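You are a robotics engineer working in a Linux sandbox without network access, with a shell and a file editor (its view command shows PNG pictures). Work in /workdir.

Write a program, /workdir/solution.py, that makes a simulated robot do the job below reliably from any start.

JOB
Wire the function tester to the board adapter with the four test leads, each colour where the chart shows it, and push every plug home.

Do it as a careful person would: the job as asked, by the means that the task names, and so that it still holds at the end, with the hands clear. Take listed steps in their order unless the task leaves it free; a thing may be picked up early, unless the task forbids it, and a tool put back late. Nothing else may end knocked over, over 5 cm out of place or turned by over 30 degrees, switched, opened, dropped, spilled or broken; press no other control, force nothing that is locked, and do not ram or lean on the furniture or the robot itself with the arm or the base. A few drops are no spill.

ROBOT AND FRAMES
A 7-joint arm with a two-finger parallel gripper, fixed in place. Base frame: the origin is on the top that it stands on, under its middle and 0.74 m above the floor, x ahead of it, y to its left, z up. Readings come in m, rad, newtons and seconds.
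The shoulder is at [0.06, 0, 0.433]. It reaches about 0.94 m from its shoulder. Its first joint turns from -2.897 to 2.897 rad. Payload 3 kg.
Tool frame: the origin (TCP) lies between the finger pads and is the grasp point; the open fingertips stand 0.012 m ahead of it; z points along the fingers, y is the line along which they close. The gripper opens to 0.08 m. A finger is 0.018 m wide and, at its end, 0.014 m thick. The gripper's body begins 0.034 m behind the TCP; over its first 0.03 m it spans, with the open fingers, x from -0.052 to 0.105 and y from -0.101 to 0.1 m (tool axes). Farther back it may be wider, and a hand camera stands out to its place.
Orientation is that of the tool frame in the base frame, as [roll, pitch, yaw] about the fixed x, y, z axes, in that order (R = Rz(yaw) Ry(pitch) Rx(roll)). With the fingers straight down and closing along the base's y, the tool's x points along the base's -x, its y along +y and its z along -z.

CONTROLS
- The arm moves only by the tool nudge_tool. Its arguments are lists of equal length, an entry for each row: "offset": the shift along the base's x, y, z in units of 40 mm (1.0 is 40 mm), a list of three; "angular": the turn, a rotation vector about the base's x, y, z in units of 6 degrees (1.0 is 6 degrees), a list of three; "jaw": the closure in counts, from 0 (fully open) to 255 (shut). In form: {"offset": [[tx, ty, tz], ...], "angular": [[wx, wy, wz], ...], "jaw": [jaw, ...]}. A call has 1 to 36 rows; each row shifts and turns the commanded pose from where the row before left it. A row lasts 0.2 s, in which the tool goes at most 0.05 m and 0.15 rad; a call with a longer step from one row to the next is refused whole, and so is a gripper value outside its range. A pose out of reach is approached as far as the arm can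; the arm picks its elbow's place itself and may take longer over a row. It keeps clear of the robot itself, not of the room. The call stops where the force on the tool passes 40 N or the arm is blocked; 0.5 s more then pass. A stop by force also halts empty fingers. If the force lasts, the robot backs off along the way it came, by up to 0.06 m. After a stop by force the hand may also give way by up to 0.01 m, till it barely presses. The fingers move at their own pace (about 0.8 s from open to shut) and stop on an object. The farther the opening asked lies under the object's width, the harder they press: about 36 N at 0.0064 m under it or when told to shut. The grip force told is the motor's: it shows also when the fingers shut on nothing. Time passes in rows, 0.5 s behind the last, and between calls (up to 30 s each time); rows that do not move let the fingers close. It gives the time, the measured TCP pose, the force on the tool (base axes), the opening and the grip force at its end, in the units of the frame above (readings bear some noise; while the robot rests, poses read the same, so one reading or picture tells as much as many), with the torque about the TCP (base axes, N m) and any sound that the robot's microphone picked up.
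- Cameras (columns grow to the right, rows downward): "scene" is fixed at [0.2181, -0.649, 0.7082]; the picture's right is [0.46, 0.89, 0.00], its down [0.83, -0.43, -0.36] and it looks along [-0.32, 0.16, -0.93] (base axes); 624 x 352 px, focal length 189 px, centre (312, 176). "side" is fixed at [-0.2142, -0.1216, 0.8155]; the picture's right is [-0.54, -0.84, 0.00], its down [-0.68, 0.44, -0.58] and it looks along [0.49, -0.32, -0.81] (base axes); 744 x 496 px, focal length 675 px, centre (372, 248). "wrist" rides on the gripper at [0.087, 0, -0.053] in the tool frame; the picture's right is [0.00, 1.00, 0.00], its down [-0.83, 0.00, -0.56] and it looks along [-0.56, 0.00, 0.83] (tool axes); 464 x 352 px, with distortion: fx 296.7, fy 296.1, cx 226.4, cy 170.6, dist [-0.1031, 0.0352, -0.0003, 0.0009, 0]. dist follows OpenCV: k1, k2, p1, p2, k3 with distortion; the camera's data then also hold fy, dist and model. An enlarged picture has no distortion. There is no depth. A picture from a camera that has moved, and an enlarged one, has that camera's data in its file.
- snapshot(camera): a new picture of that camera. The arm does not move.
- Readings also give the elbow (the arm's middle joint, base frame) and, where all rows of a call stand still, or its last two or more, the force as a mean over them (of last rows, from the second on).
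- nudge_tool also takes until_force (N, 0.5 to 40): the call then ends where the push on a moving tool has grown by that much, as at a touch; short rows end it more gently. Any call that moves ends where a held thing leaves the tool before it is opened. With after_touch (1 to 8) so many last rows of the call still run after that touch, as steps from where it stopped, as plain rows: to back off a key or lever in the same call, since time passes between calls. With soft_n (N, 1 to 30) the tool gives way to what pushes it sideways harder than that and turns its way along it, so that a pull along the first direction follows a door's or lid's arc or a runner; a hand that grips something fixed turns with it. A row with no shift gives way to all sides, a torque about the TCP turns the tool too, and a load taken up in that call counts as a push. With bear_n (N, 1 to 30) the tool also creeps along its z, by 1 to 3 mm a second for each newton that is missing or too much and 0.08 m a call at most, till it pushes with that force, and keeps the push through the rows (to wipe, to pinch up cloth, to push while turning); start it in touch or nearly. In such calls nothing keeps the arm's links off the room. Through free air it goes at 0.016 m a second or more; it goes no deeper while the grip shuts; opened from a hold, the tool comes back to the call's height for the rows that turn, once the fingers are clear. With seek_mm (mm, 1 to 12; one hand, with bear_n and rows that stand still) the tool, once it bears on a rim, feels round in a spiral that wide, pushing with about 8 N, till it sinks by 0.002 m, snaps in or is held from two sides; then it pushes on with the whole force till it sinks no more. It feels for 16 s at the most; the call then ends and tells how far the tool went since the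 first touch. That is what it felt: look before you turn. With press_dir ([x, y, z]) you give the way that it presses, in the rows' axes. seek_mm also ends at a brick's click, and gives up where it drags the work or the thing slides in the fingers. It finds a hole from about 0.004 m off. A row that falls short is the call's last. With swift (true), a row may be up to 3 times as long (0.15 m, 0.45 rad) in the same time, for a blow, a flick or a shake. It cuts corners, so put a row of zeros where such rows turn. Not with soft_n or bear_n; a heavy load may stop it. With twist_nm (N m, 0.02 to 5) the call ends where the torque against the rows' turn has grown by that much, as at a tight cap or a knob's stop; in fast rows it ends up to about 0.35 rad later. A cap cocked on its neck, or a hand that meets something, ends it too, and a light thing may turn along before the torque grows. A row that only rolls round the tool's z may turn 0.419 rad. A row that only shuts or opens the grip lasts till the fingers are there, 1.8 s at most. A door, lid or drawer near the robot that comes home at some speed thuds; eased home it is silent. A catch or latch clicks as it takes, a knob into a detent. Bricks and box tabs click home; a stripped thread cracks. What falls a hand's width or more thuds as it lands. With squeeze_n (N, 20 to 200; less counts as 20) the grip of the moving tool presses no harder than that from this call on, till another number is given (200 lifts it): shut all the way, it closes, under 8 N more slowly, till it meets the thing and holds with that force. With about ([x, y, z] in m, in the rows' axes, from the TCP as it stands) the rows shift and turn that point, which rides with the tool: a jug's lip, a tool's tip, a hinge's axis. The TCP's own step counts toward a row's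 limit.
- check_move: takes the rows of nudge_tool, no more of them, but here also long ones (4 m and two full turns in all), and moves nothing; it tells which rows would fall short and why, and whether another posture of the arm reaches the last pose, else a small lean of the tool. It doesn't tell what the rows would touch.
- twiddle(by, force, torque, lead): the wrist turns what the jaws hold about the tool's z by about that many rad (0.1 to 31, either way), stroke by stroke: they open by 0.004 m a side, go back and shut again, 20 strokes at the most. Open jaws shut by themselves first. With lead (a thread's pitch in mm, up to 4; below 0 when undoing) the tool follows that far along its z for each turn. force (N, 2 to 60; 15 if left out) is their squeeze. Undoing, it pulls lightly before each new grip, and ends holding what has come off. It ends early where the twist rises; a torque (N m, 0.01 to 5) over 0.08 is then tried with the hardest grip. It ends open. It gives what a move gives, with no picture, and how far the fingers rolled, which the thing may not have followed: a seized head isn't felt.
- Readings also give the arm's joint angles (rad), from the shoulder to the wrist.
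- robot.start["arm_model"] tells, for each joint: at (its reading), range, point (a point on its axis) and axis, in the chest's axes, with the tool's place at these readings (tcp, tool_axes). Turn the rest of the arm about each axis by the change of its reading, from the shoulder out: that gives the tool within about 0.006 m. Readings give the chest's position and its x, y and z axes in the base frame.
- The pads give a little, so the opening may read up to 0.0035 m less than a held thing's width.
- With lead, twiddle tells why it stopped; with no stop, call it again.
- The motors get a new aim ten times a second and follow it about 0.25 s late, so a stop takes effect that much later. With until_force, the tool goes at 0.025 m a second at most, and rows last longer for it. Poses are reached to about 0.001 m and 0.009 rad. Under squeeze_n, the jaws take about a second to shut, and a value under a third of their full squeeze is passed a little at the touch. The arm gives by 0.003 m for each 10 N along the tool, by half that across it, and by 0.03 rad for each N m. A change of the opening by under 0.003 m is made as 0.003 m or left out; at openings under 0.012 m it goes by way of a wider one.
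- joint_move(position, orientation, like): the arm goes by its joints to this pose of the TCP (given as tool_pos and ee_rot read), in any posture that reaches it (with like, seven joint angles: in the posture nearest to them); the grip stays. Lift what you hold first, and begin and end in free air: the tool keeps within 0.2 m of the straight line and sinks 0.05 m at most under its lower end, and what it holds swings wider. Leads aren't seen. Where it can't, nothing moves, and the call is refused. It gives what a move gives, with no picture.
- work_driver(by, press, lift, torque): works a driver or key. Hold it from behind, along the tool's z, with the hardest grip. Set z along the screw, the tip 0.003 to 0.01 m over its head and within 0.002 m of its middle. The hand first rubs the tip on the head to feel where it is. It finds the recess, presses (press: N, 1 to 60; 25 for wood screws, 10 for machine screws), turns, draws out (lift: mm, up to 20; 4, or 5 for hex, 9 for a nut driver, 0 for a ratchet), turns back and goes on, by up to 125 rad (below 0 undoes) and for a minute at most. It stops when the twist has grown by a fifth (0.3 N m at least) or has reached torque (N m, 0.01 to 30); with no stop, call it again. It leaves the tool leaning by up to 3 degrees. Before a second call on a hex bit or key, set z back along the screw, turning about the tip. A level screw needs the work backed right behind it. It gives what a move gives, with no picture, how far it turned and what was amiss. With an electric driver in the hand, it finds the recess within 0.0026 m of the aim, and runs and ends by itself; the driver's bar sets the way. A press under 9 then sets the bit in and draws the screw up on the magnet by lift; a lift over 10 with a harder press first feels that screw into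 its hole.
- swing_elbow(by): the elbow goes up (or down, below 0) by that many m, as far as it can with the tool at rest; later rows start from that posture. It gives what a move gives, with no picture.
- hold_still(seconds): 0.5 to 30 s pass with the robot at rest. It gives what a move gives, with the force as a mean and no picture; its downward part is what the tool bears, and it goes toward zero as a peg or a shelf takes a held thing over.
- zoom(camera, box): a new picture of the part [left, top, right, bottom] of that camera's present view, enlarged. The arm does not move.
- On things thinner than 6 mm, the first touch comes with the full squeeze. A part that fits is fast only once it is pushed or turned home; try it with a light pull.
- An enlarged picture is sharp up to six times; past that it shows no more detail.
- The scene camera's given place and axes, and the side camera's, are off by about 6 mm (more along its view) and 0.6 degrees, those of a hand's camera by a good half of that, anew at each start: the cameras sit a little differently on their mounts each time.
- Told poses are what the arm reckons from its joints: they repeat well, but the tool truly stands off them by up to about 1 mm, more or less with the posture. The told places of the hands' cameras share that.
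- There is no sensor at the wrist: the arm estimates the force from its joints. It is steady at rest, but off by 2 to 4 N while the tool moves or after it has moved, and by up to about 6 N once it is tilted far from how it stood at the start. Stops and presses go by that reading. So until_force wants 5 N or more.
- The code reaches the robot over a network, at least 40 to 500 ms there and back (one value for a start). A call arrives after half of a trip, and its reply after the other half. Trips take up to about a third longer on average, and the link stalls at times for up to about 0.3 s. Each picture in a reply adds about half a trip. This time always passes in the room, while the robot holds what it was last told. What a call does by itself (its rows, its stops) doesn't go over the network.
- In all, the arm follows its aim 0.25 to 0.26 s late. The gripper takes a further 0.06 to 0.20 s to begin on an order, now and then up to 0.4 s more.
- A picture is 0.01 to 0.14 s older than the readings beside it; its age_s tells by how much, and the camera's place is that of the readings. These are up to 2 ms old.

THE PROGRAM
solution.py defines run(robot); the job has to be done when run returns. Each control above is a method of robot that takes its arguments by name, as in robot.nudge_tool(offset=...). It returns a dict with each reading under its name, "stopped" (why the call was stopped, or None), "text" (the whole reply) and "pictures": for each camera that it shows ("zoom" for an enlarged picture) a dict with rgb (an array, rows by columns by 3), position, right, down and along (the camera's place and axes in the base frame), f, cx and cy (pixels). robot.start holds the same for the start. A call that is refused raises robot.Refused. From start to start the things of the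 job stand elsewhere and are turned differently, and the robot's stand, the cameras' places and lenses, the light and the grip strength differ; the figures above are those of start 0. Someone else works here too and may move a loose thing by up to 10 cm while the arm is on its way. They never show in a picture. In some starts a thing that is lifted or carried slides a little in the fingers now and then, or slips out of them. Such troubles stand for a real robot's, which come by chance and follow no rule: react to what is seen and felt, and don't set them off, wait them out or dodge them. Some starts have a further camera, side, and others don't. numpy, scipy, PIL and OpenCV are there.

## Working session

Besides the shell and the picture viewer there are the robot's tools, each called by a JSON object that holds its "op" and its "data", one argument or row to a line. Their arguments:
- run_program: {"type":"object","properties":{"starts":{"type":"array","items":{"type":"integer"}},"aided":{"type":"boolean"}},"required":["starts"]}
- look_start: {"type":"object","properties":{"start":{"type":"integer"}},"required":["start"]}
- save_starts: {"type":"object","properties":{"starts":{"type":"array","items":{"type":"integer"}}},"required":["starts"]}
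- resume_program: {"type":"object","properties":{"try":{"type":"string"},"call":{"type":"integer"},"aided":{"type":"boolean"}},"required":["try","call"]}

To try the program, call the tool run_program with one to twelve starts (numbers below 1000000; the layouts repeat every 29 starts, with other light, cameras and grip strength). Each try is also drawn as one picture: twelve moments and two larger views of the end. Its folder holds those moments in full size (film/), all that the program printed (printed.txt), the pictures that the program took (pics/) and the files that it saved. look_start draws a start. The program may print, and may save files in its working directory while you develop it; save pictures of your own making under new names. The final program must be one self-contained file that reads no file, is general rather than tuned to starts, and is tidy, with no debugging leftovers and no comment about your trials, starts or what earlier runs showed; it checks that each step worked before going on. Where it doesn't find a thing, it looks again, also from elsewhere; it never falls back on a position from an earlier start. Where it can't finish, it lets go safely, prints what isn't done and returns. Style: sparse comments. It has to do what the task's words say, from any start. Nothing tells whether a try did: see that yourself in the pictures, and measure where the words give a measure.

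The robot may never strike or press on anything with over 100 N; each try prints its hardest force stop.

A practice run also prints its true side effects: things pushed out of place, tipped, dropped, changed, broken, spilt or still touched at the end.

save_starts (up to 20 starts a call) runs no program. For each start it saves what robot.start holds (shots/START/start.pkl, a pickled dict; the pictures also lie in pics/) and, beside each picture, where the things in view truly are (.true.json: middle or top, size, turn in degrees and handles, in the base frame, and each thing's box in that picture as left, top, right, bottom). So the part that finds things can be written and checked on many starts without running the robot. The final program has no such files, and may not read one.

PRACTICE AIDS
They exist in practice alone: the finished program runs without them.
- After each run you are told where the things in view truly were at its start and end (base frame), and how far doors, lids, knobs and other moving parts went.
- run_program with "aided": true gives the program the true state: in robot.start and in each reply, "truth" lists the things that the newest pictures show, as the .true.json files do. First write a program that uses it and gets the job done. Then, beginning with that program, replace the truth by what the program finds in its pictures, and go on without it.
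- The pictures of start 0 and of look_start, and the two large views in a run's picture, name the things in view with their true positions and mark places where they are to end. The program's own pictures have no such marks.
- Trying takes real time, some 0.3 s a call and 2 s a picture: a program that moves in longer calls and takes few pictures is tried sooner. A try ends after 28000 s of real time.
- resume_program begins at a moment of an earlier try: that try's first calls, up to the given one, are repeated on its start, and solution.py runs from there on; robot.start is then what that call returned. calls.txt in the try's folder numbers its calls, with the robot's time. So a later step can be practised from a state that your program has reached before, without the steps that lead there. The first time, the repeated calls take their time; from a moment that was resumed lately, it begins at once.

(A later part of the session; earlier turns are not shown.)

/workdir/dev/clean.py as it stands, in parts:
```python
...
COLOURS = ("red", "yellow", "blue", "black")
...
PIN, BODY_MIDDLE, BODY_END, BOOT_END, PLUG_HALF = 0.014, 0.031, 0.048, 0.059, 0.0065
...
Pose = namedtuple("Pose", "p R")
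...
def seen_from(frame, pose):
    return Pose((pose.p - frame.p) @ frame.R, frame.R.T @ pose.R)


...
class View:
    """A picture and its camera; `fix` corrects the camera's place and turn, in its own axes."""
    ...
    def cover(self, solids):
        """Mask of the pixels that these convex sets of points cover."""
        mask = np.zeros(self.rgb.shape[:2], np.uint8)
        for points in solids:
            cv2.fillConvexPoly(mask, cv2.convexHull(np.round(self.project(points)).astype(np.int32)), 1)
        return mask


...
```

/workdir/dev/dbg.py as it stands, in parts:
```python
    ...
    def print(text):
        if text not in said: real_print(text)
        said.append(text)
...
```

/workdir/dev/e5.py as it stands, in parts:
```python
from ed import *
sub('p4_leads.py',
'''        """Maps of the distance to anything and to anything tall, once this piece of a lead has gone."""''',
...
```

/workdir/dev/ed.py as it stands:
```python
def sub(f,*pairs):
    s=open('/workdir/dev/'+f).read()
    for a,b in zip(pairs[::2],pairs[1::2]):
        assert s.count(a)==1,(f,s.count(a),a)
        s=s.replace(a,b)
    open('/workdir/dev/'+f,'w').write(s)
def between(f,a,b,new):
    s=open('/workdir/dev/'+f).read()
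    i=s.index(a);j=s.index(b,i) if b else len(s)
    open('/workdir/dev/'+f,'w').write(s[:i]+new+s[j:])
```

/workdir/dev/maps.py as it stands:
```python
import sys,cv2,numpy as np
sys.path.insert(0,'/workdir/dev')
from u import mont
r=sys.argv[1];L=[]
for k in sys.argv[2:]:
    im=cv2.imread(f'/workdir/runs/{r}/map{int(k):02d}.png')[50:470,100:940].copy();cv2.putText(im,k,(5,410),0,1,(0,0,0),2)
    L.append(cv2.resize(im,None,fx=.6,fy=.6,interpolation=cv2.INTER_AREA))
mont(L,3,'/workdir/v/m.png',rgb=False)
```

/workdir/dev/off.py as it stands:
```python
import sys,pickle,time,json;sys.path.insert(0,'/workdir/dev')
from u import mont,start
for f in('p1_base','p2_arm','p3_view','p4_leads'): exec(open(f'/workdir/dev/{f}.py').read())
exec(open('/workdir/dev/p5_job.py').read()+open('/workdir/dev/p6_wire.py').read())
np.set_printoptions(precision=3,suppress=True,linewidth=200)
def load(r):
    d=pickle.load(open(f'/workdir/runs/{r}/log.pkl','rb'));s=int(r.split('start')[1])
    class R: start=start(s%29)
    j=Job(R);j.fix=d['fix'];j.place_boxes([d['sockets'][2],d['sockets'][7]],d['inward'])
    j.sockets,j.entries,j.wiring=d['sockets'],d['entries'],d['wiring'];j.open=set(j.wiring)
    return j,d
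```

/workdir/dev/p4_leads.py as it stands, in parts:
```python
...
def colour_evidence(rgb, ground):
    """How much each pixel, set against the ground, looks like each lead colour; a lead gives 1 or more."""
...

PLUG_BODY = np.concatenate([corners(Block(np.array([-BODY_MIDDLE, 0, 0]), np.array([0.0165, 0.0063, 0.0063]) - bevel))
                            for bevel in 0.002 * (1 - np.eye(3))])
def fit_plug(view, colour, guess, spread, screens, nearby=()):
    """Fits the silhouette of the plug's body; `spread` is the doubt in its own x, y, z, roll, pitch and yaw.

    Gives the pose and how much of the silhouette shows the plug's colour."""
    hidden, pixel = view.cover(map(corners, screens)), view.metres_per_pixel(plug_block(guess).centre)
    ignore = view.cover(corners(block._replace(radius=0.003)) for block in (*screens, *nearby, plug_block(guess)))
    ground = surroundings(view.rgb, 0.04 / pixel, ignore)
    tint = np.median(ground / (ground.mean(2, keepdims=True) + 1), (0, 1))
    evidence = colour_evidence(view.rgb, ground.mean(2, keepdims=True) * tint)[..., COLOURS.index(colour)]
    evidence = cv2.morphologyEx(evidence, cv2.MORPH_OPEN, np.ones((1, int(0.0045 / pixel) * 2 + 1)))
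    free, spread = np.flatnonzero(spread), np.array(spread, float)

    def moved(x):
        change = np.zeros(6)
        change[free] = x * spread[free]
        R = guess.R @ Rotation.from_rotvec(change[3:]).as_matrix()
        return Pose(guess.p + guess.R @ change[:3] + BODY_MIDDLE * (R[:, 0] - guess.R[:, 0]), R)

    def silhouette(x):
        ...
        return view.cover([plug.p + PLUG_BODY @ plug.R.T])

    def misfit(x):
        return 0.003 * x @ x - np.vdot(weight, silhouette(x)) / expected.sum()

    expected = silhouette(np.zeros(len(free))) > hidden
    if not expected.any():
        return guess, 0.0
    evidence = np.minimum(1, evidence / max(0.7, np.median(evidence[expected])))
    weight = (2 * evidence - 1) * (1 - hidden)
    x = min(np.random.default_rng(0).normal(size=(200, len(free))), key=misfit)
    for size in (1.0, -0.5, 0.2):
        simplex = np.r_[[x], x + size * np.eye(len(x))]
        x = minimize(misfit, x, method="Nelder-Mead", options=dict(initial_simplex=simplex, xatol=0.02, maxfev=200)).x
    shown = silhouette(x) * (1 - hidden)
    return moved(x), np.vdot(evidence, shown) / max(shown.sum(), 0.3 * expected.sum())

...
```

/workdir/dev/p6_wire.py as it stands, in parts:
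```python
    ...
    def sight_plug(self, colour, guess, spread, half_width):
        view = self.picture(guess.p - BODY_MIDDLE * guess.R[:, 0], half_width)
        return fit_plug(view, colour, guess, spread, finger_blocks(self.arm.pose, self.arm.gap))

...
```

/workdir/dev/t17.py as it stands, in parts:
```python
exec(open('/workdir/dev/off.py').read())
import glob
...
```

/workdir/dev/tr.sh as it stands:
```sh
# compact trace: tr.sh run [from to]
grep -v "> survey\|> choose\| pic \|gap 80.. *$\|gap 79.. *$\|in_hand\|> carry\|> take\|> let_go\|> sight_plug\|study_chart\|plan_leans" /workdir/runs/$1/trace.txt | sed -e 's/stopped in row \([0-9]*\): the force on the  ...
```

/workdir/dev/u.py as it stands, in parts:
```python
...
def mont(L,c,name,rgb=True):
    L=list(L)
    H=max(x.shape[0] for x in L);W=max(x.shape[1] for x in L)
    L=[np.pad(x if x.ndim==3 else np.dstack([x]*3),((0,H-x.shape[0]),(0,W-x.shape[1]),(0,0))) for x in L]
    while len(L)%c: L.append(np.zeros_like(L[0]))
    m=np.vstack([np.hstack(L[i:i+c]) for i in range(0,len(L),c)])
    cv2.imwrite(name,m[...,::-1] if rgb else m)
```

View /workdir/v/m.png

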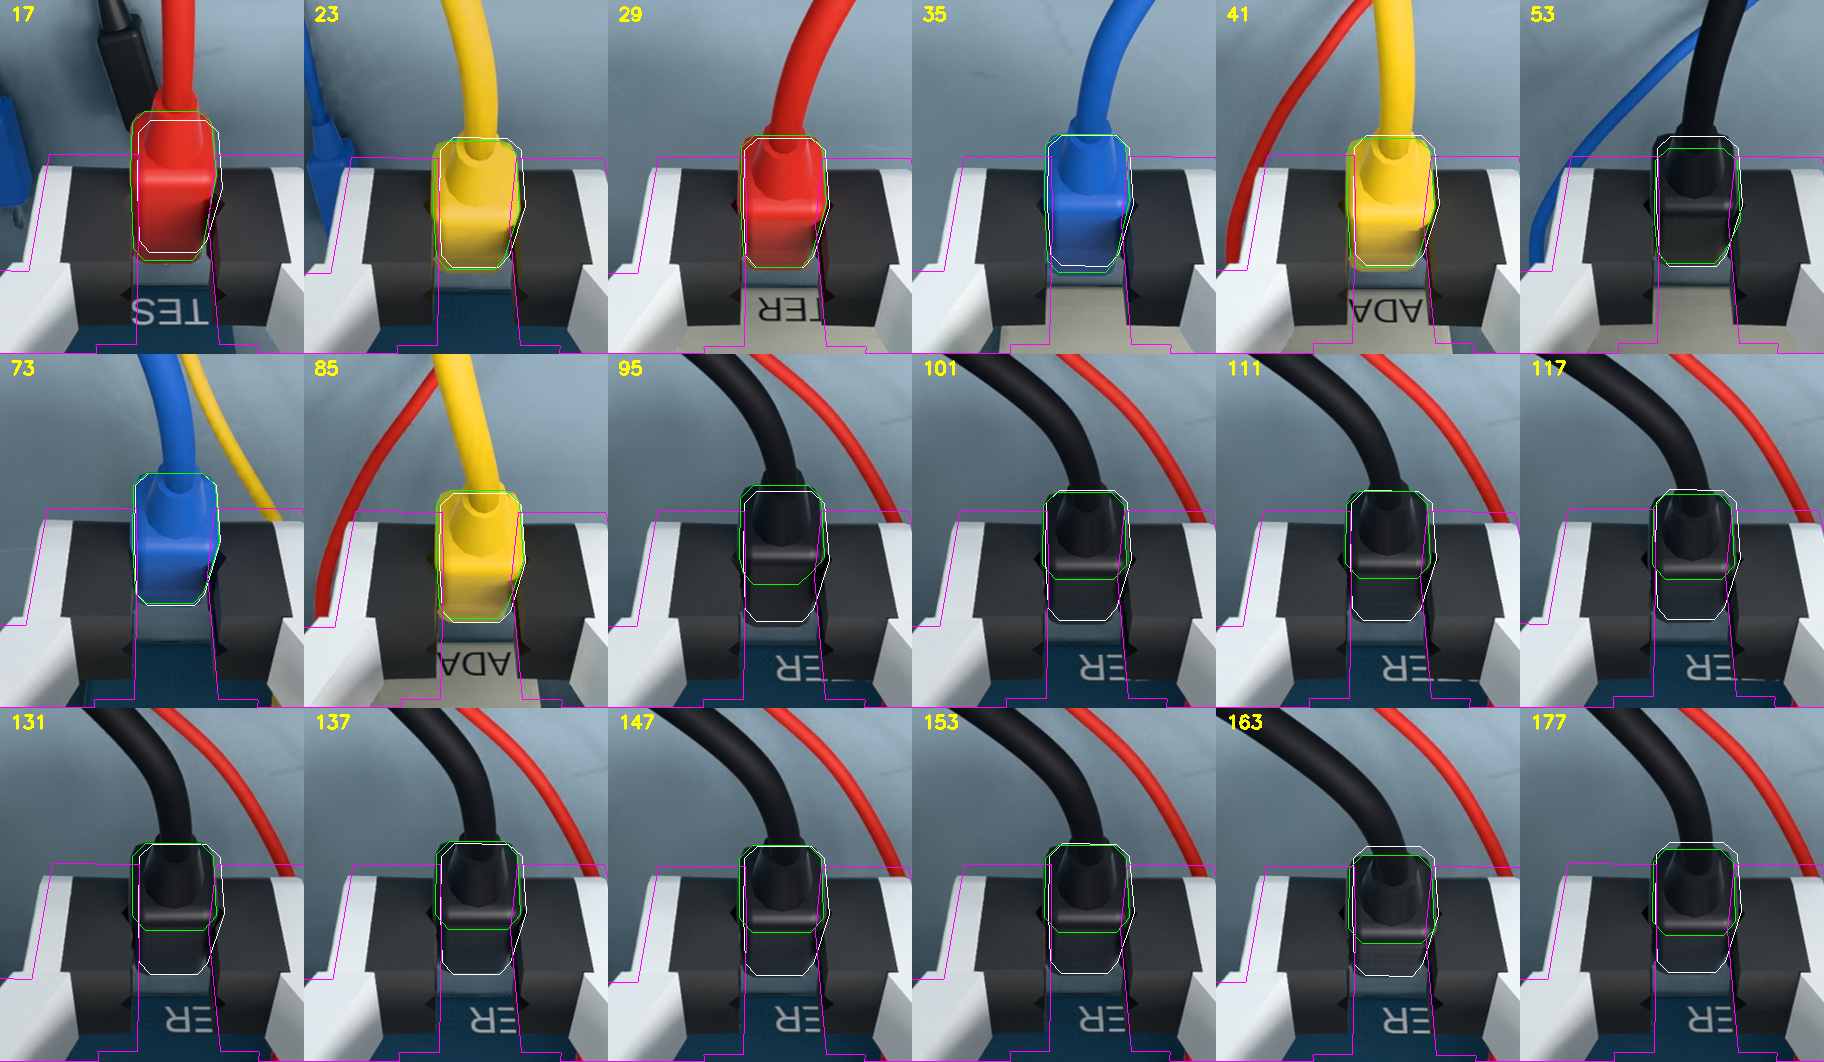

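```bash
cd /workdir; cat > dev/ev.sh <<'EOF'
sh /workdir/dev/tr.sh $1 | grep -v "^ *#" | grep -v "look_closely\|> wire\|> enter\|sight_plug\|plan_sockets\|set(),\|File \|r = f\|raise \|Traceback" | sed 's/,\[[^]]*\])$//; s/,P\[-3[0-9.]*, 0.0, /,h/; s/ \[[-0-9. ]*\]$//; s/> review//; s/> press /pr/; s/> connect/con/; s/> drag/drag/; s/\.[0-9]\], */] /; s/, 1[35]\.[04]\]/]/; s/, 0.0\]/]/' | cut -c1-90 | paste -sd' ' | sed 's/ MAP/\n/g; s/  */ /g' | cut -c1-${2:-330}
EOF
sh dev/ev.sh 017_start7 | head -24; python dev/maps.py 017_start7 1 2 3 4 5 6 7 8 9 10 11 12 13 14 15; sh dev/ev.sh 017_start8 600 | tail -1
```

```text
 1 con (6,(P[328.4, -437] 0,h22.6],0,0) 
 2 con (3,(P[440.7, -543] 0,h20.3],0,-0.03) 
 3 con (9,(P[338.4, -362] 0,h20.3],0,0) 
 4 con (5,(P[497.9, -635] 0,h20.3],0,-0.03) 
 5 con (4,(P[236.0, -310] 0,h20.3],0,0.04) 
 6 con (8,(P[176.4, -260] 0,h20.3],0,0) 
 7 con (1,(P[121.9, -297] 0,h20.3],0,0) ! the pin did not find the socket 
 8 con (1,(P[119.0, -294] 0,h20.3],0,0.04) ! the pin did not find the socket 
 9 drag (P[177.4, -397.7, 13] [-0.029, -0.069] 
 10 con (1,(P[112.7, -355] 0,h20.3],0,0) ! the pin did not find the socket 
 11 con (1,(P[114.1, -353] 0,h20.3],0,0.04) ! the pin did not find the socket 
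 12 drag (P[148.4, -445.7, 13] [0.029, 0.069] 
 13 con (1,(P[137.1, -289] 0,h20.3],0,0) ! the pin did not find the socket 
 14 con (1,(P[137.1, -289] 0,h20.3],0,0) ! the pin did not find the socket 
 15 drag (P[293.3, -588.4, 13] [0.2, 0.0] 
 16 drag (P[197.4, -411.4, 13] [-0.038, -0.092] 
 17 con (1,(P[136.4, -369] 0,h20.3],0,0.04) ! the pin did not find the socket 
 18 con (1,(P[137.8, -368] 0,h20.3],0,0) ! the pin did not find the socket 
 19 drag (P[349.6, -517.9, 13] [-0.0, -0.2] 
 20 con (0,(P[242.4, -664] 0.2,h22.6],0,0) 
 21 depths {3: 13.3, 4: 13.4, 0: 12.9} {1} depths {6: 12.7, 9: 13.0, 5: 12.9, 8: 14.0} {1} 
 22 drag (P[319.6, -705.3, 13] [0.099, 0.099] ! the cable was not drawn all the way 
 23 depths {3: 13.5, 4: 13.1, 0: 13.1} {1} depths {6: 13.3, 9: 13.2, 5: 13.1, 8: 14.0} {1} 
 15 con (3,(P[371.5, -184] -0.2,h20.3],0,0) depths {4: 12.1, 1: 12.3, 0: 12.7, 3: 12.7} set() depths {5: 12.6, 9: 11.4, 6: 11.9, 8: 11.7} set() pr(0) pr(1) pr(3) pr(4) depths {4: 13.3, 1: 12.6, 0: 13.1, 3: 13.0} set() pr(5) pr(6) pr(8) ! the plug was not reached pr(9) depths {5: 11.8, 9: 8.1, 6: 12.2, 8: 10.6} set() pr(9) depths {5: 11.8, 9: 8.1, 6: 12.1, 8: 10.8} set() pr(9) depths {5: 11.8, 9: 9.4, 6: 12.1, 8: 10.8} set() pr(9) depths {5: 11.8, 9: 9.4, 6: 11.9, 8: 10.8} set()
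```

View /workdir/v/m.png

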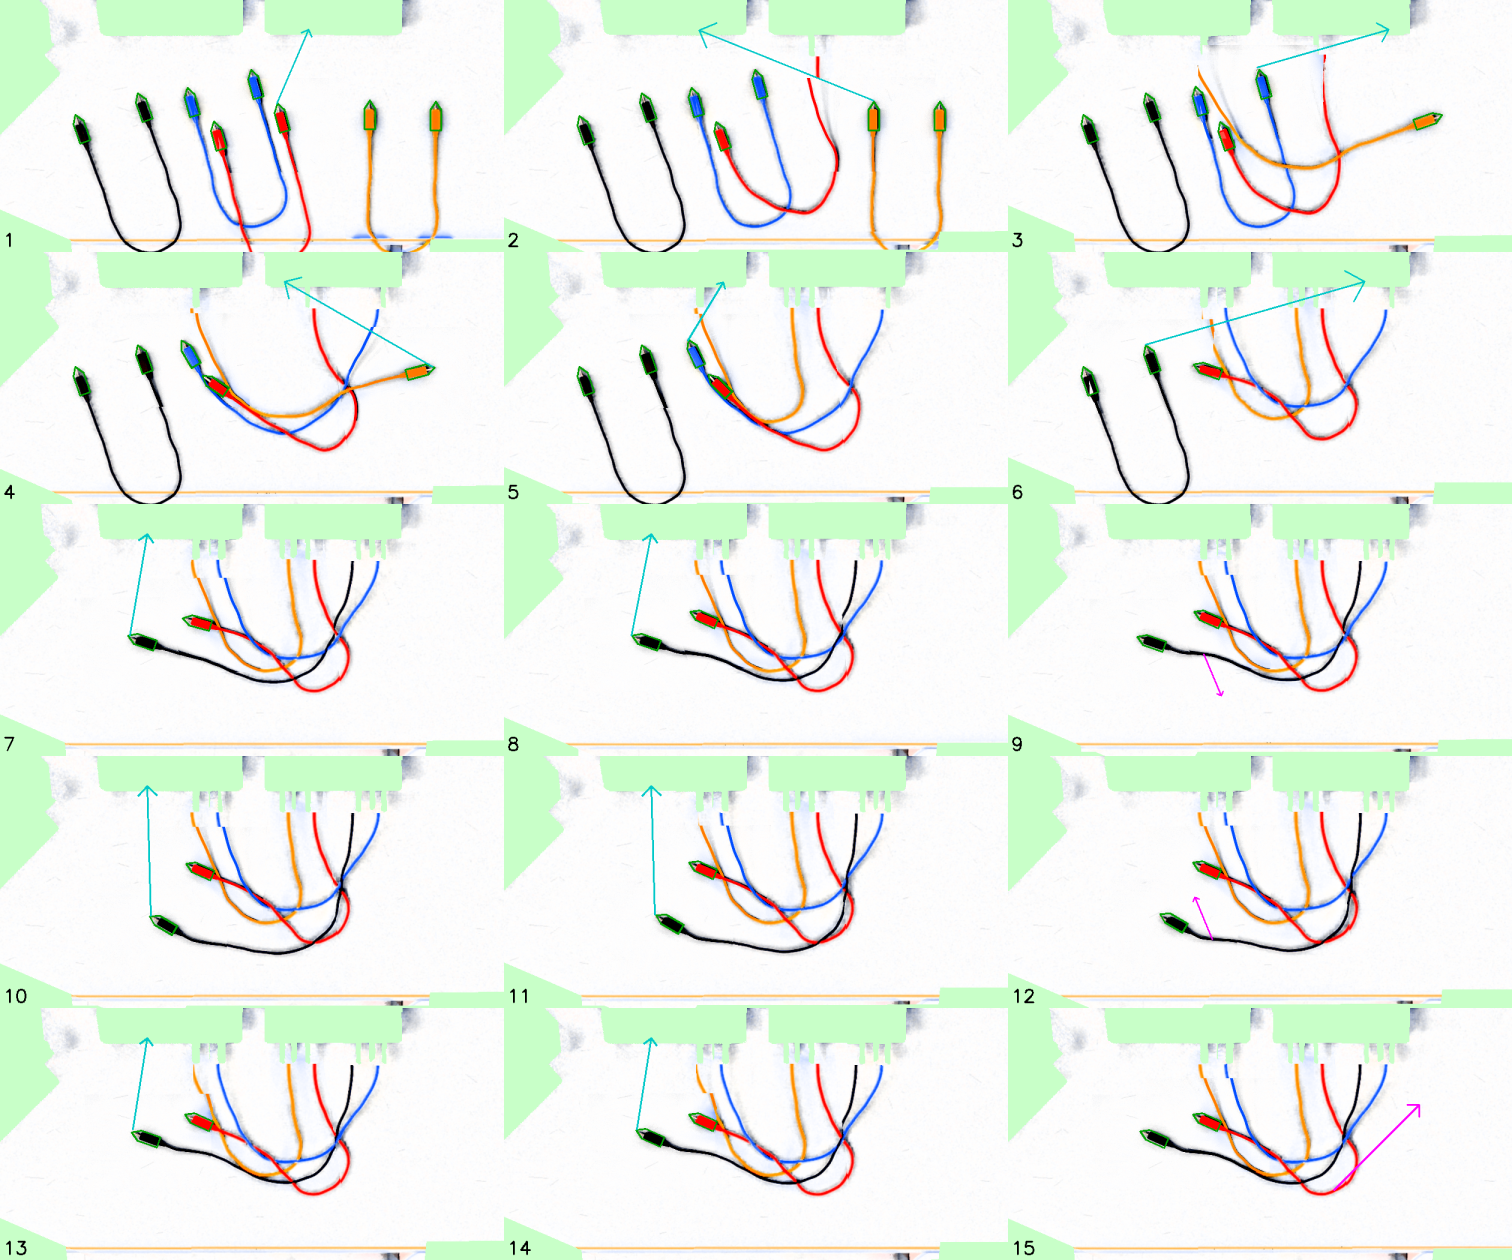

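```bash
cd /workdir/dev; cat > e6.py <<'EOF'
from ed import *
sub('p4_leads.py',
'''    tint = np.median(ground / (ground.mean(2, keepdims=True) + 1), (0, 1))
    evidence = colour_evidence(view.rgb, ground.mean(2, keepdims=True) * tint)[..., COLOURS.index(colour)]
''','''    light = ground.mean(2, keepdims=True)
    tint = np.median(ground / (light + 1), (0, 1))
    evidence = colour_evidence(view.rgb, np.maximum(light, np.median(light)) * tint)[..., COLOURS.index(colour)]
''')
EOF
python e6.py; cat > t18.py <<'EOF'
exec(open('/workdir/dev/off.py').read())
import glob
L=[];S={}
for r in sorted(sum([glob.glob('/workdir/runs/'+a+'*') for a in sys.argv[2:]],[])):
    r=r.split('/')[-1]
    try: j,d=load(r)
    except Exception: continue
    seen={}
    for n,e in enumerate(d['log']):
        if 'in_hand' not in e['stack']: continue
        colour,guess,spread,hw=e['args'];guess=Pose(*guess)
        if sys.argv[1] not in('all',colour): continue
        key=(colour,tuple(np.round(guess.p,1)));seen[key]=seen.get(key,0)+1
        if seen[key]>2: continue
        view=View(e['picture'],e['fix']);j.picture=lambda *a:view;j.arm.pose=Pose(*e['tool']);j.arm.gap=e['gap']
        pl,m=j.sight_plug(colour,guess,spread,hw)
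        rel=seen_from(guess,pl);x=[rel.p[0]*1000,rel.p[2]*1000,np.degrees(np.arcsin(rel.R[2,0])),m];S.setdefault(colour,[]).append(x)
        im=view.rgb.copy()
        for P,c in((guess,(255,255,255)),(pl,(0,255,0))):
            cv2.drawContours(im,cv2.findContours(view.cover([P.p+PLUG_BODY@P.R.T]),0,1)[0],-1,c,1)
        im=im[90:330,132:332].copy()
        cv2.putText(im,f'{r[1:3]}_{r[9:]} {n} m{m:.2f}',(2,14),0,.5,(255,255,0),1);cv2.putText(im,f'x{x[0]:.1f} z{x[1]:.1f} p{x[2]:.0f}',(2,232),0,.55,(255,0,255),2)
        L.append((abs(x[1])+abs(x[0])+10*(m<.8),im))
for c,x in S.items(): print(c,len(x),np.percentile(x,[0,10,50,90,100],axis=0).round(2).T.tolist())
mont([im for _,im in sorted(L,key=lambda t:-t[0])[:24]],8,'/workdir/v/m.png')
EOF
python t18.py black 014 016 017
```

```text
black 26 [[-1.58, -0.69, 0.11, 1.04, 2.91], [-1.91, -0.91, -0.22, 0.58, 1.66], [-5.19, -4.01, -0.56, 0.38, 3.64], [0.87, 0.89, 0.91, 0.93, 0.94]]
```

View /workdir/v/m.png

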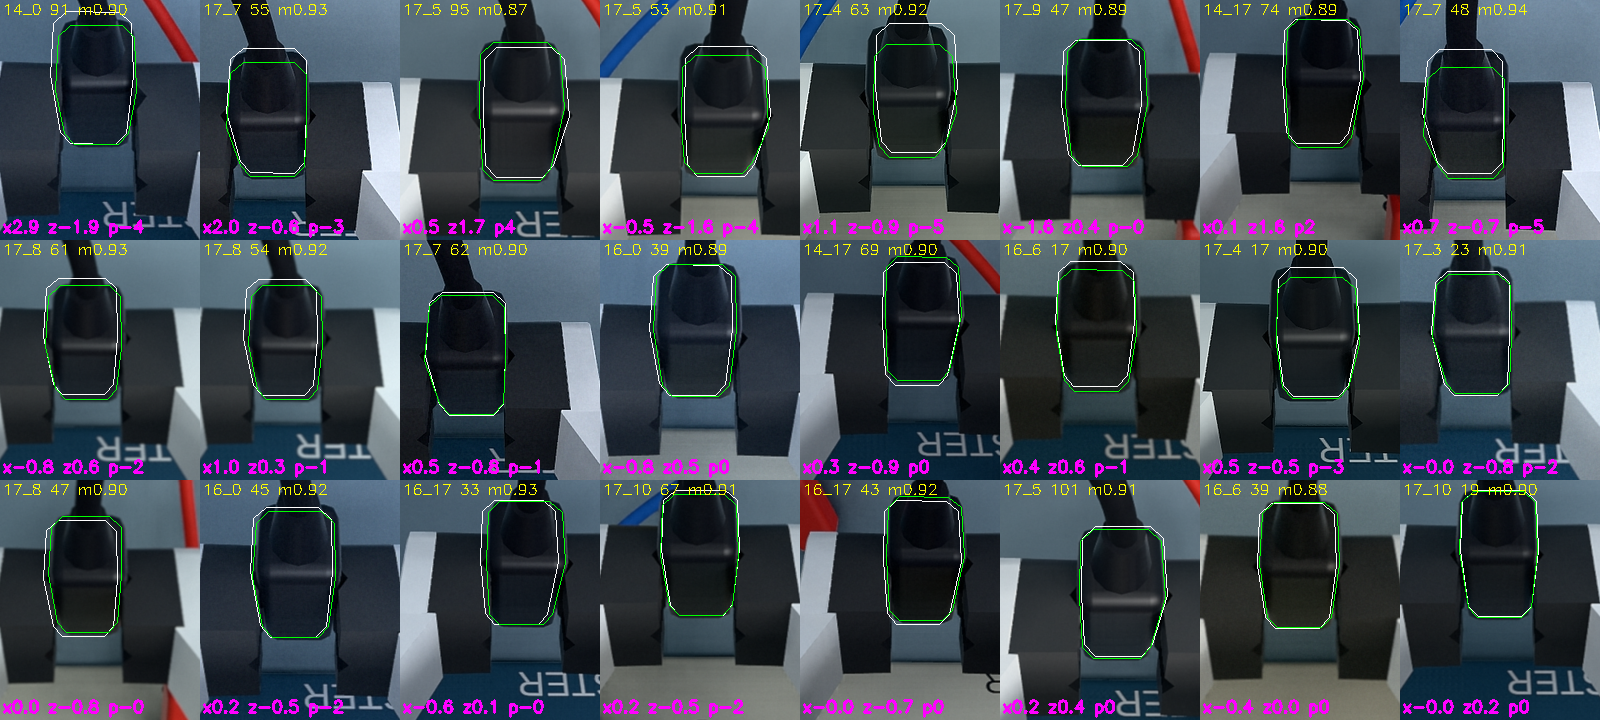

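```bash
cd /workdir/dev; cat > e7.py <<'EOF'
from ed import *
sub('p4_leads.py',
'''    evidence = cv2.morphologyEx(evidence, cv2.MORPH_OPEN, np.ones((1, int(0.0045 / pixel) * 2 + 1)))
''','''    for operation, length in ((cv2.MORPH_CLOSE, 0.003), (cv2.MORPH_OPEN, 0.009)):
        evidence = cv2.morphologyEx(evidence, operation, np.ones((1, int(length / pixel) // 2 * 2 + 1)))
''')
EOF
python e7.py; python t18.py all 016 017
```

```text
red 21 [[-1.08, -0.74, -0.02, 0.44, 1.17], [-3.06, -0.93, 0.14, 1.05, 3.57], [-5.75, -1.5, 0.02, 1.51, 6.41], [0.86, 0.87, 0.9, 0.92, 0.93]]
yellow 20 [[-1.49, -0.69, -0.06, 0.71, 1.14], [-6.51, -1.06, -0.04, 0.7, 2.79], [-11.32, -2.22, -0.29, 0.59, 4.65], [0.86, 0.87, 0.89, 0.92, 0.93]]
blue 20 [[-0.92, -0.37, 0.13, 0.78, 1.74], [-2.38, -1.34, 0.17, 0.83, 1.44], [-3.64, -2.35, -0.19, 1.4, 3.45], [0.85, 0.85, 0.88, 0.91, 0.92]]
black 23 [[-2.17, -1.33, -0.18, 0.39, 2.08], [-0.05, 0.16, 1.02, 1.68, 2.33], [-1.03, -0.12, 1.27, 2.17, 3.99], [0.91, 0.93, 0.95, 0.96, 0.97]]
```

View /workdir/v/m.png

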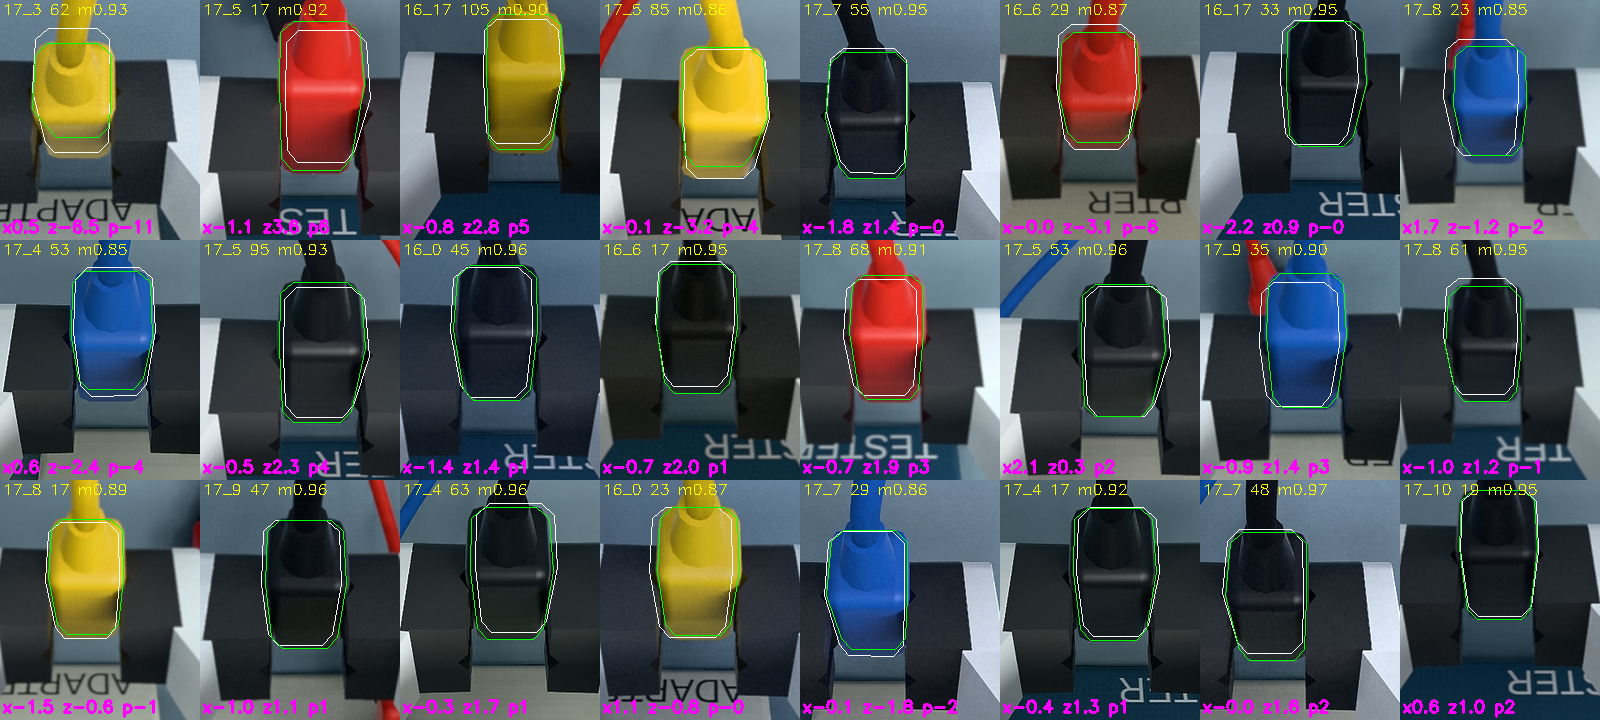

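```bash
cd /workdir/dev; cp p4_leads.py /tmp/p4.bak; for v in "np.clip(np.median(evidence[expected]), 0.7, 1.4)" "np.clip(np.median(evidence[expected]), 0.7, 1.0 + (colour == 'black'))" ; do cp /tmp/p4.bak p4_leads.py; V="$v" python - <<'EOF'
from ed import *
import os
sub('p4_leads.py','max(0.7, np.median(evidence[expected]))',os.environ['V'])
EOF
echo "$v"; python t18.py all 016 017 | sed 's/\[0\.[89].*//' ; done
```

```text
np.clip(np.median(evidence[expected]), 0.7, 1.4)
red 21 [[-1.4, -1.02, -0.26, 0.27, 0.44], [-2.46, -0.84, 0.42, 1.4, 3.95], [-5.11, -1.73, 0.22, 1.1, 7.23], 
yellow 20 [[-1.43, -0.78, -0.19, 0.43, 1.15], [-5.81, -0.92, 0.13, 0.86, 3.6], [-10.68, -2.0, -0.29, 1.19, 5.99], 
blue 20 [[-0.92, -0.37, 0.13, 0.78, 1.74], [-2.38, -1.34, 0.17, 0.83, 1.44], [-3.64, -2.35, -0.19, 1.4, 3.45], 
black 23 [[-2.17, -1.41, -0.19, 0.43, 0.81], [0.26, 0.29, 1.03, 2.08, 2.33], [-1.03, -0.12, 1.38, 2.74, 3.99], 
np.clip(np.median(evidence[expected]), 0.7, 1.0 + (colour == 'black'))
red 21 [[-2.03, -1.79, -0.4, 0.38, 0.58], [-1.46, -0.21, 0.91, 1.69, 4.43], [-3.14, -0.67, 0.72, 1.89, 7.25], 
yellow 20 [[-2.57, -1.21, -0.33, 0.2, 0.25], [-0.77, -0.32, 0.57, 1.67, 4.15], [-4.86, -0.72, 0.28, 2.0, 6.85], 
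blue 20 [[-2.1, -0.56, -0.1, 0.68, 0.95], [-0.57, -0.36, 0.53, 1.0, 2.3], [-1.67, -0.88, 0.29, 1.75, 3.22], 
black 23 [[-2.17, -1.33, -0.18, 0.39, 2.08], [-0.05, 0.16, 1.02, 1.68, 2.33], [-1.03, -0.12, 1.27, 2.17, 3.99], 
```

View /workdir/v/m.png

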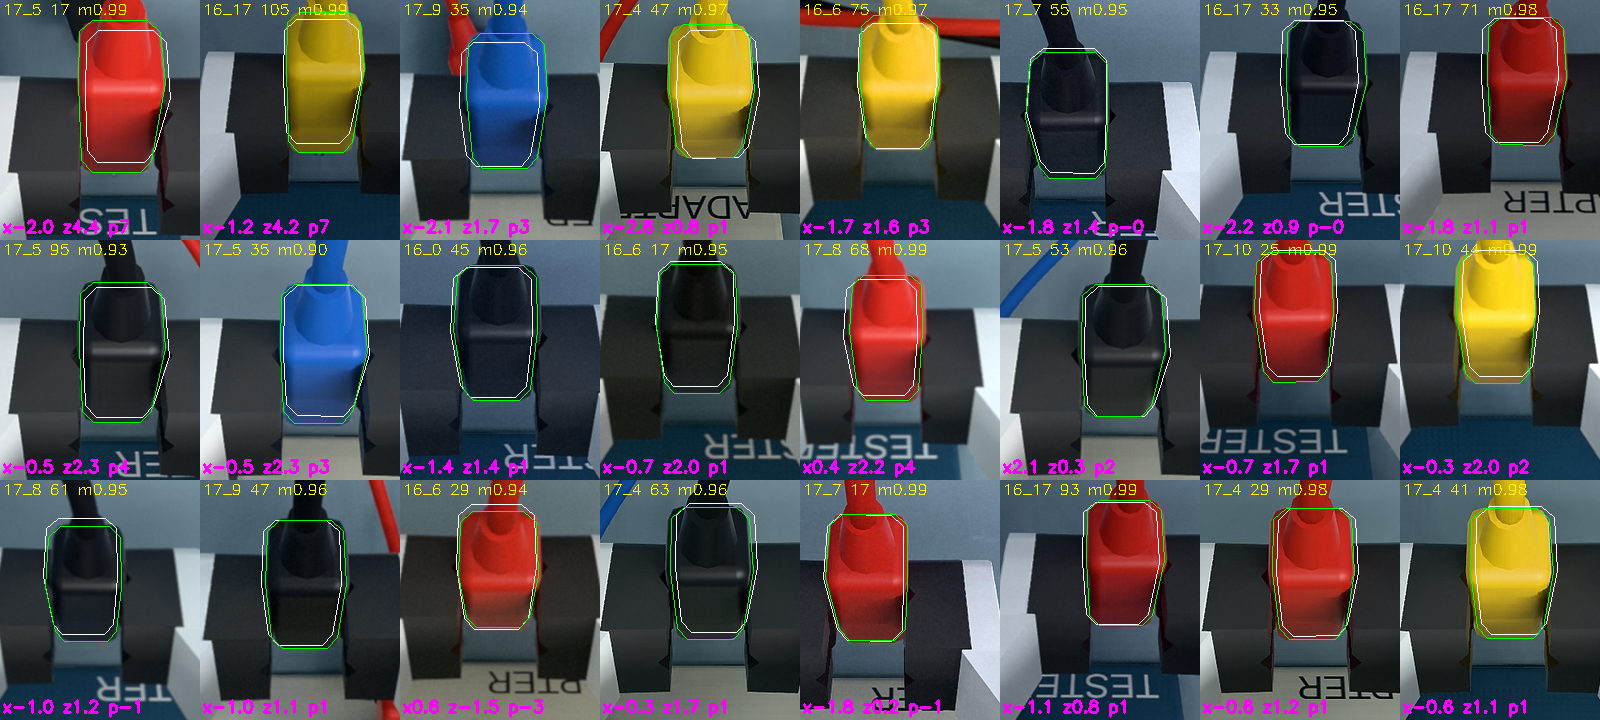

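```bash
cd /workdir/dev; for v in "np.clip(np.median(evidence[expected]), 0.7, 1.0)" "np.clip(np.median(evidence[expected]), 0.7, 1.5 if colour == 'black' else 1)" ; do cp /tmp/p4.bak p4_leads.py; V="$v" python - <<'EOF'
from ed import *
import os
sub('p4_leads.py','max(0.7, np.median(evidence[expected]))',os.environ['V'].replace("'",'"'),'[0.0165, 0.0063, 0.0063]','[0.017, PLUG_HALF, PLUG_HALF]')
EOF
echo "$v"; python t18.py all 016 017 | sed 's/\[0\.[89].*//' ; done; python t3.py 016_start17 016_start6 016_start0 | sed 's/fit tip.*|//' | cut -c1-120
```

```text
np.clip(np.median(evidence[expected]), 0.7, 1.0)
red 21 [[-0.8, -0.45, 0.33, 0.81, 1.95], [-1.86, -1.1, -0.02, 0.71, 3.33], [-4.77, -1.45, -0.68, 0.68, 5.81], 
yellow 20 [[-1.68, -0.95, 0.29, 1.43, 1.73], [-1.58, -1.3, -0.26, 0.71, 2.97], [-6.46, -2.5, -0.79, 0.26, 5.48], 
blue 20 [[-0.67, -0.0, 0.53, 1.56, 1.85], [-1.45, -1.41, -0.31, 0.18, 1.48], [-2.75, -2.29, -1.22, 0.43, 2.07], 
black 23 [[-2.75, -1.31, -0.1, 0.95, 1.48], [-0.75, -0.07, 0.77, 6.13, 12.31], [-1.45, -1.04, 0.36, 7.93, 16.54], 
np.clip(np.median(evidence[expected]), 0.7, 1.5 if colour == 'black' else 1)
red 21 [[-0.8, -0.45, 0.33, 0.81, 1.95], [-1.86, -1.1, -0.02, 0.71, 3.33], [-4.77, -1.45, -0.68, 0.68, 5.81], 
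yellow 20 [[-1.68, -0.95, 0.29, 1.43, 1.73], [-1.58, -1.3, -0.26, 0.71, 2.97], [-6.46, -2.5, -0.79, 0.26, 5.48], 
blue 20 [[-0.67, -0.0, 0.53, 1.56, 1.85], [-1.45, -1.41, -0.31, 0.18, 1.48], [-2.75, -2.29, -1.22, 0.43, 2.07], 
black 23 [[-0.68, -0.23, 0.65, 1.34, 1.94], [-1.08, -0.62, 0.16, 0.96, 1.28], [-1.52, -1.34, -0.05, 0.67, 3.01], 
start17  17 blue   m0.93  true-nominal [-0.7  0.8 -0.1] true-fit [-1.  -0.1 -0.5] tilt 61 nom 61 fit 60
start17  23 blue   m0.97  true-nominal [-0.3  0.9  0.2] true-fit [-0.5 -0.4 -0.3] tilt 61 nom 61 fit 60
start17  33 black  m0.95  true-nominal [-0.4  0.6  0.2] true-fit [ 0.2 -0.4 -0.3] tilt 61 nom 61 fit 60
start17  43 black  m0.97  true-nominal [ 0.5 -0.1 -0.6] true-fit [-1.1 -0.8  0.6] tilt 63 nom 61 fit 61
start17  71 red    m0.98  true-nominal [-0.7  0.8 -0. ] true-fit [-0.6 -0.3 -0.2] tilt 62 nom 61 fit 61
start17  93 red    m0.99  true-nominal [-0.8  0.5  0.3] true-fit [-1.2 -0.3  0.5] tilt 62 nom 61 fit 61
start17 105 yellow m0.99  true-nominal [ 0.2 -0.7 -0.2] true-fit [-0.2 -1.2 -0.4] tilt 68 nom 61 fit 67
_start6  17 black  m0.98  true-nominal [-1.5  0.2  0.9] true-fit [-1.4 -0.1 -0.2] tilt 62 nom 61 fit 61
_start6  23 red    m0.99  true-nominal [0.3 0.  0.9] true-fit [-0.1 -0.2  0.2] tilt 61 nom 61 fit 61
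_start6  29 red    m0.93  true-nominal [-0.8 -0.2  0.5] true-fit [-0.4 -0.6 -0.1] tilt 57 nom 61 fit 57
_start6  39 black  m0.98  true-nominal [-2.  -0.2  0.3] true-fit [-2.6 -0.6  0.3] tilt 61 nom 61 fit 62
_start6  45 blue   m0.89  true-nominal [-0.5  0.1  1.2] true-fit [-0.5 -0.5  0.9] tilt 62 nom 62 fit 59
_start6  55 yellow m0.98  true-nominal [ 0.1  0.2 -0.3] true-fit [-0.3 -0.2 -0.4] tilt 62 nom 62 fit 61
_start6  63 red    m0.95  true-nominal [-0.6  0.5  0.3] true-fit [-0.7 -0.2 -0.4] tilt 61 nom 62 fit 60
_start6  69 blue   m0.94  true-nominal [-1.4  0.  -0.5] true-fit [-1.6 -0.7  0.1] tilt 62 nom 61 fit 61
_start6  75 yellow m0.96  true-nominal [ 1.1 -0.1 -0.5] true-fit [ 1.6 -0.4 -0.1] tilt 61 nom 61 fit 64
_start0  17 red    m0.98  true-nominal [-0.7 -0.3 -0.4] true-fit [-2.7 -1.2  1. ] tilt 62 nom 61 fit 61
_start0  23 yellow m0.96  true-nominal [-0.1 -0.7  0.4] true-fit [-1.5 -1.8  1. ] tilt 62 nom 61 fit 60
_start0  29 blue   m0.90  true-nominal [-0.8 -0.7  0. ] true-fit [-1.4 -1.9 -0.2] tilt 62 nom 62 fit 61
_start0  39 black  m0.97  true-nominal [-2.  -0.1  0.7] true-fit [-2.2 -0.8  0.5] tilt 62 nom 62 fit 62
_start0  45 black  m0.96  true-nominal [-1.3 -0.5 -0.3] true-fit [-1.2 -1.2 -0.4] tilt 62 nom 61 fit 61
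_start0  65 blue   m0.92  true-nominal [ 3.  -1.  -0.5] true-fit [ 1.5 -2.  -1. ] tilt 62 nom 61 fit 59
_start0  71 red    m0.98  true-nominal [-1.2 -0.8  0.3] true-fit [-0.7 -1.3 -0.7] tilt 60 nom 61 fit 59
_start0  77 yellow m0.98  true-nominal [-0.1 -0.7 -0.8] true-fit [-0.9 -1.7 -0.6] tilt 62 nom 61 fit 60
```

```bash
cd /workdir; python dev/maps.py 017_start7 16 19 20 21 22 23; sh dev/tr.sh 017_start7 | sed -n '/MAP 22/,/MAP 23/p' | head -20 | cut -c1-170; sh dev/ev.sh 017_start7 | tail -n +25 | cut -c1-60 | head -5; for s in 3 4 8 9 10; do echo start $s; sh dev/ev.sh 017_start$s 130 | grep -v "con ([^!]*h20.3\],0,0) *$"; done
```

```text
 MAP 22 
> look_closely 
> drag (P[319.6, -705.3, 13.0],[0.099, 0.099, 0.0],[-1.241, 1.134, 0.033, 1.16, -0.04, 0.848, -0.878])
 #877 t1416 [ 267.6 -623.5 160.2] F [-0.9 0.8 0.3] gap 20.5 
 #880 t1420 [ 319.6 -705.3 24.7] F [ 0.2 -0.9 1.2] gap 20.5 
 #881 t1423 {'uf': 6} [ 319.5 -706.3 12.3] F [-1.7 -0.1 0.6] gap 20.5 STOP13 
 #882 t1424 [ 319.3 -705.5 12.3] F [-1.6 -1. 1.7] gap 20.5 
 #883 t1425 [ 319.3 -705.3 13. ] F [-2.3 0.3 0.9] gap 2.5 
 #884 t1426 [ 318.8 -703.8 17.8] F [-2. -0.4 0.7] gap 2.5 
 #886 t1429 {'uf': 7} [ 355.7 -666.4 18.2] F [-3.5 -2.6 0.3] gap 2.5 STOP13 
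 #887 t1431 [ 340. -683.9 18.6] F [ 0. 0.4 -1.2] gap 2.5 
 ! the cable was not drawn all the way [-1.201 1.274 0.028 1.105 -0.037 0.763 -0.838]
 #888 t1432 [ 342.4 -683.3 18.4] F [-1. 2.2 -0.2] gap 2.5 
 #889 t1433 [ 342.3 -683.5 18.6] F [-0.7 2.3 -0.1] gap 20.7 
 #890 t1435 [ 344.1 -683.6 93.7] F [0.1 1.6 0.7] gap 20.7 
 MAP 23 
 24 depths {3: 13.8, 4: 13.4, 0: 13.4} {1} depths {6: 13.6, 
 25 depths {3: 13.7, 4: 13.3, 0: 12.7} {1} depths {6: 13.0, 
 26 depths {3: 13.9, 4: 13.5, 0: 13.1} {1} depths {6: 13.6, 
 27 depths {3: 13.3, 4: 13.4, 0: 12.7} {1} depths {6: 13.0, 
 28 depths {3: 13.5, 4: 13.2, 0: 12.9} {1} depths {6: 13.8, 
start 3

 4 drag (P[265.9, -501.3, 13] [-0.14, 0.0] 
 6 drag (P[160.5, -488.9, 13] [-0.092, 0.038] 
 7 con (8,(P[319.6, -423] 0,h20.3],0,0.04) 
 8 drag (P[113.1, -467.4, 13] [-0.029, 0.069] 
 9 con (5,(P[219.4, -446] -0.2,h20.3],0,0.04) 
 11 drag (P[194.5, -453.3, 13] [-0.1, 0.0] 
 12 con (6,(P[175.8, -466] 0,h20.3],0,0) depths {4: 13.2, 1: 13.5, 0: 13.0, 3: 13.6} set() depths {9: 13.3, 8: 13.5, 5: 13.5, 6: 1
start 4

 2 con (0,(P[204.5, -393] 0,h22.6],0,0) 
 3 con (6,(P[344.6, -460] 0,h20.3],0,-0.03) 
 5 con (3,(P[367.2, -503] 0,h20.3],0,-0.03) 
 6 con (5,(P[439.0, -599] 0,h20.3],0,-0.03) 
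 7 con (9,(P[381.7, -331] 0,h20.3],0,-0.03) 
 8 drag (P[37.3, -239.4, 13] [-0.0, -0.14] 
 9 con (8,(P[44.9, -247] 0,h20.3],0,0) depths {1: 14.3, 0: 13.6, 4: 13.4, 3: 13.5} set() depths {6: 13.6, 5: 13.3, 9: 13.2, 8: 14.
start 8

 3 drag (P[149.9, -470.0, 13] [0.075, 0.0] 
 7 con (1,(P[169.2, -637] 0,h20.3],0,0) ! the pin did not find the socket 
 10 drag (P[248.0, -131.4, 13] [0.099, -0.099] 
 11 drag (P[344.2, -212.7, 13] [0.019, -0.046] 
 12 drag (P[358.4, -208.7, 13] [-0.0, -0.05] 
 13 drag (P[369.9, -233.2, 13] [-0.0, -0.05] 
 14 drag (P[378.9, -364.2, 13] [-0.019, -0.046] 
 15 con (3,(P[371.5, -184] -0.2,h20.3],0,0) depths {4: 12.1, 1: 12.3, 0: 12.7, 3: 12.7} set() depths {5: 12.6, 9: 11.4, 6: 11.9, 8
start 9

 3 con (5,(P[133.1, -200] 0,h20.3],0,-0.03) 
 7 con (1,(P[169.8, -632] 0,h20.3],0,0) depths {4: 12.9, 3: 13.8, 1: 7.3} {0} pr(1) depths {4: 12.4, 3: 14.0, 1: 13.9} {0} 
 8 con (0,(P[114.1, -390] -0.2,h20.3],0,0.04) depths {4: 12.7, 3: 13.8, 1: 13.2, 0: 12.9} set() depths {5: 12.4, 9: 12.0, 6: 12.0,
start 10

 3 con (6,(P[327.8, -487] 0,h22.6],0,-0.03) 
 4 con (4,(P[235.0, -322] 0,h20.3],0,0.04) 
 5 con (3,(P[454.7, -537] 0,h20.3],0,-0.03) 
 6 con (9,(P[333.6, -368] 0,h20.3],0,0.04) 
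 7 con (5,(P[487.3, -648] 0,h20.3],0,-0.03) 
 8 drag (P[53.0, -253.8, 13] [-0.0, -0.14] 
 9 con (8,(P[101.7, -249] 0,h20.3],0,0) depths {1: 14.4, 0: 13.4, 4: 13.2, 3: 14.0} set() depths {6: 14.0, 9: 13.6, 5: 14.4, 8: 14
```

View /workdir/v/m.png

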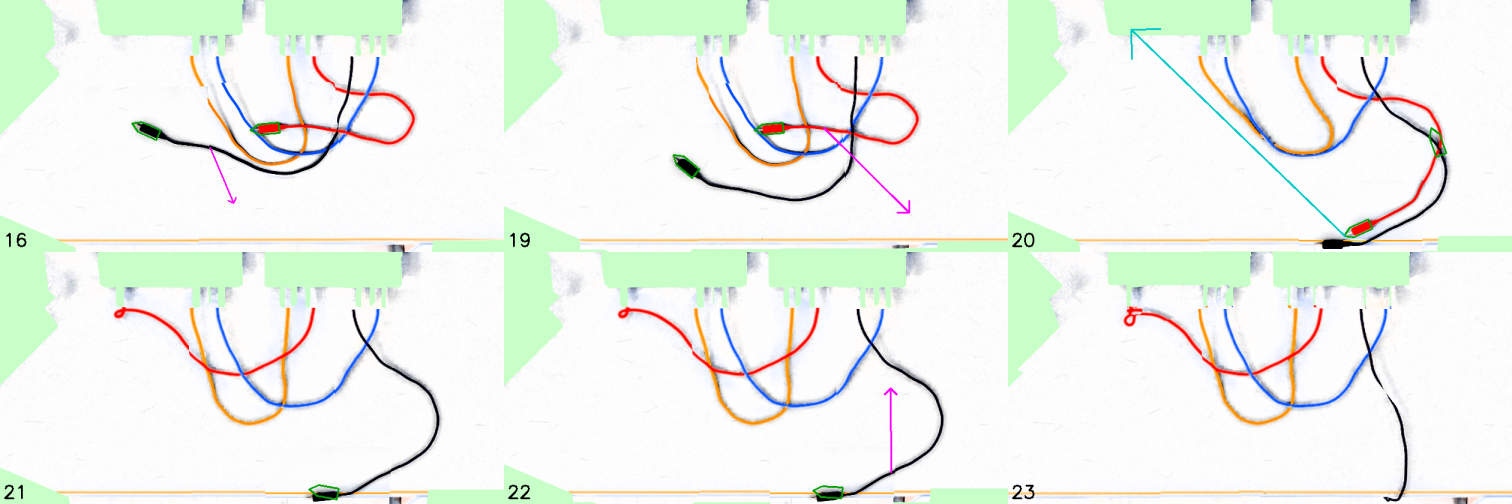

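```bash
cd /workdir; python dev/maps.py 017_start3 3 4 5 6 7 8 9 11 12; cp v/m.png v/m2.png;  python dev/maps.py 017_start8 1 3 4 10 11 12 13 14 15; python -c "
import cv2,numpy as np
cv2.imwrite('v/m.png',np.vstack([cv2.imread('v/m2.png'),cv2.imread('v/m.png')]))"
```

```text
(no output)
```

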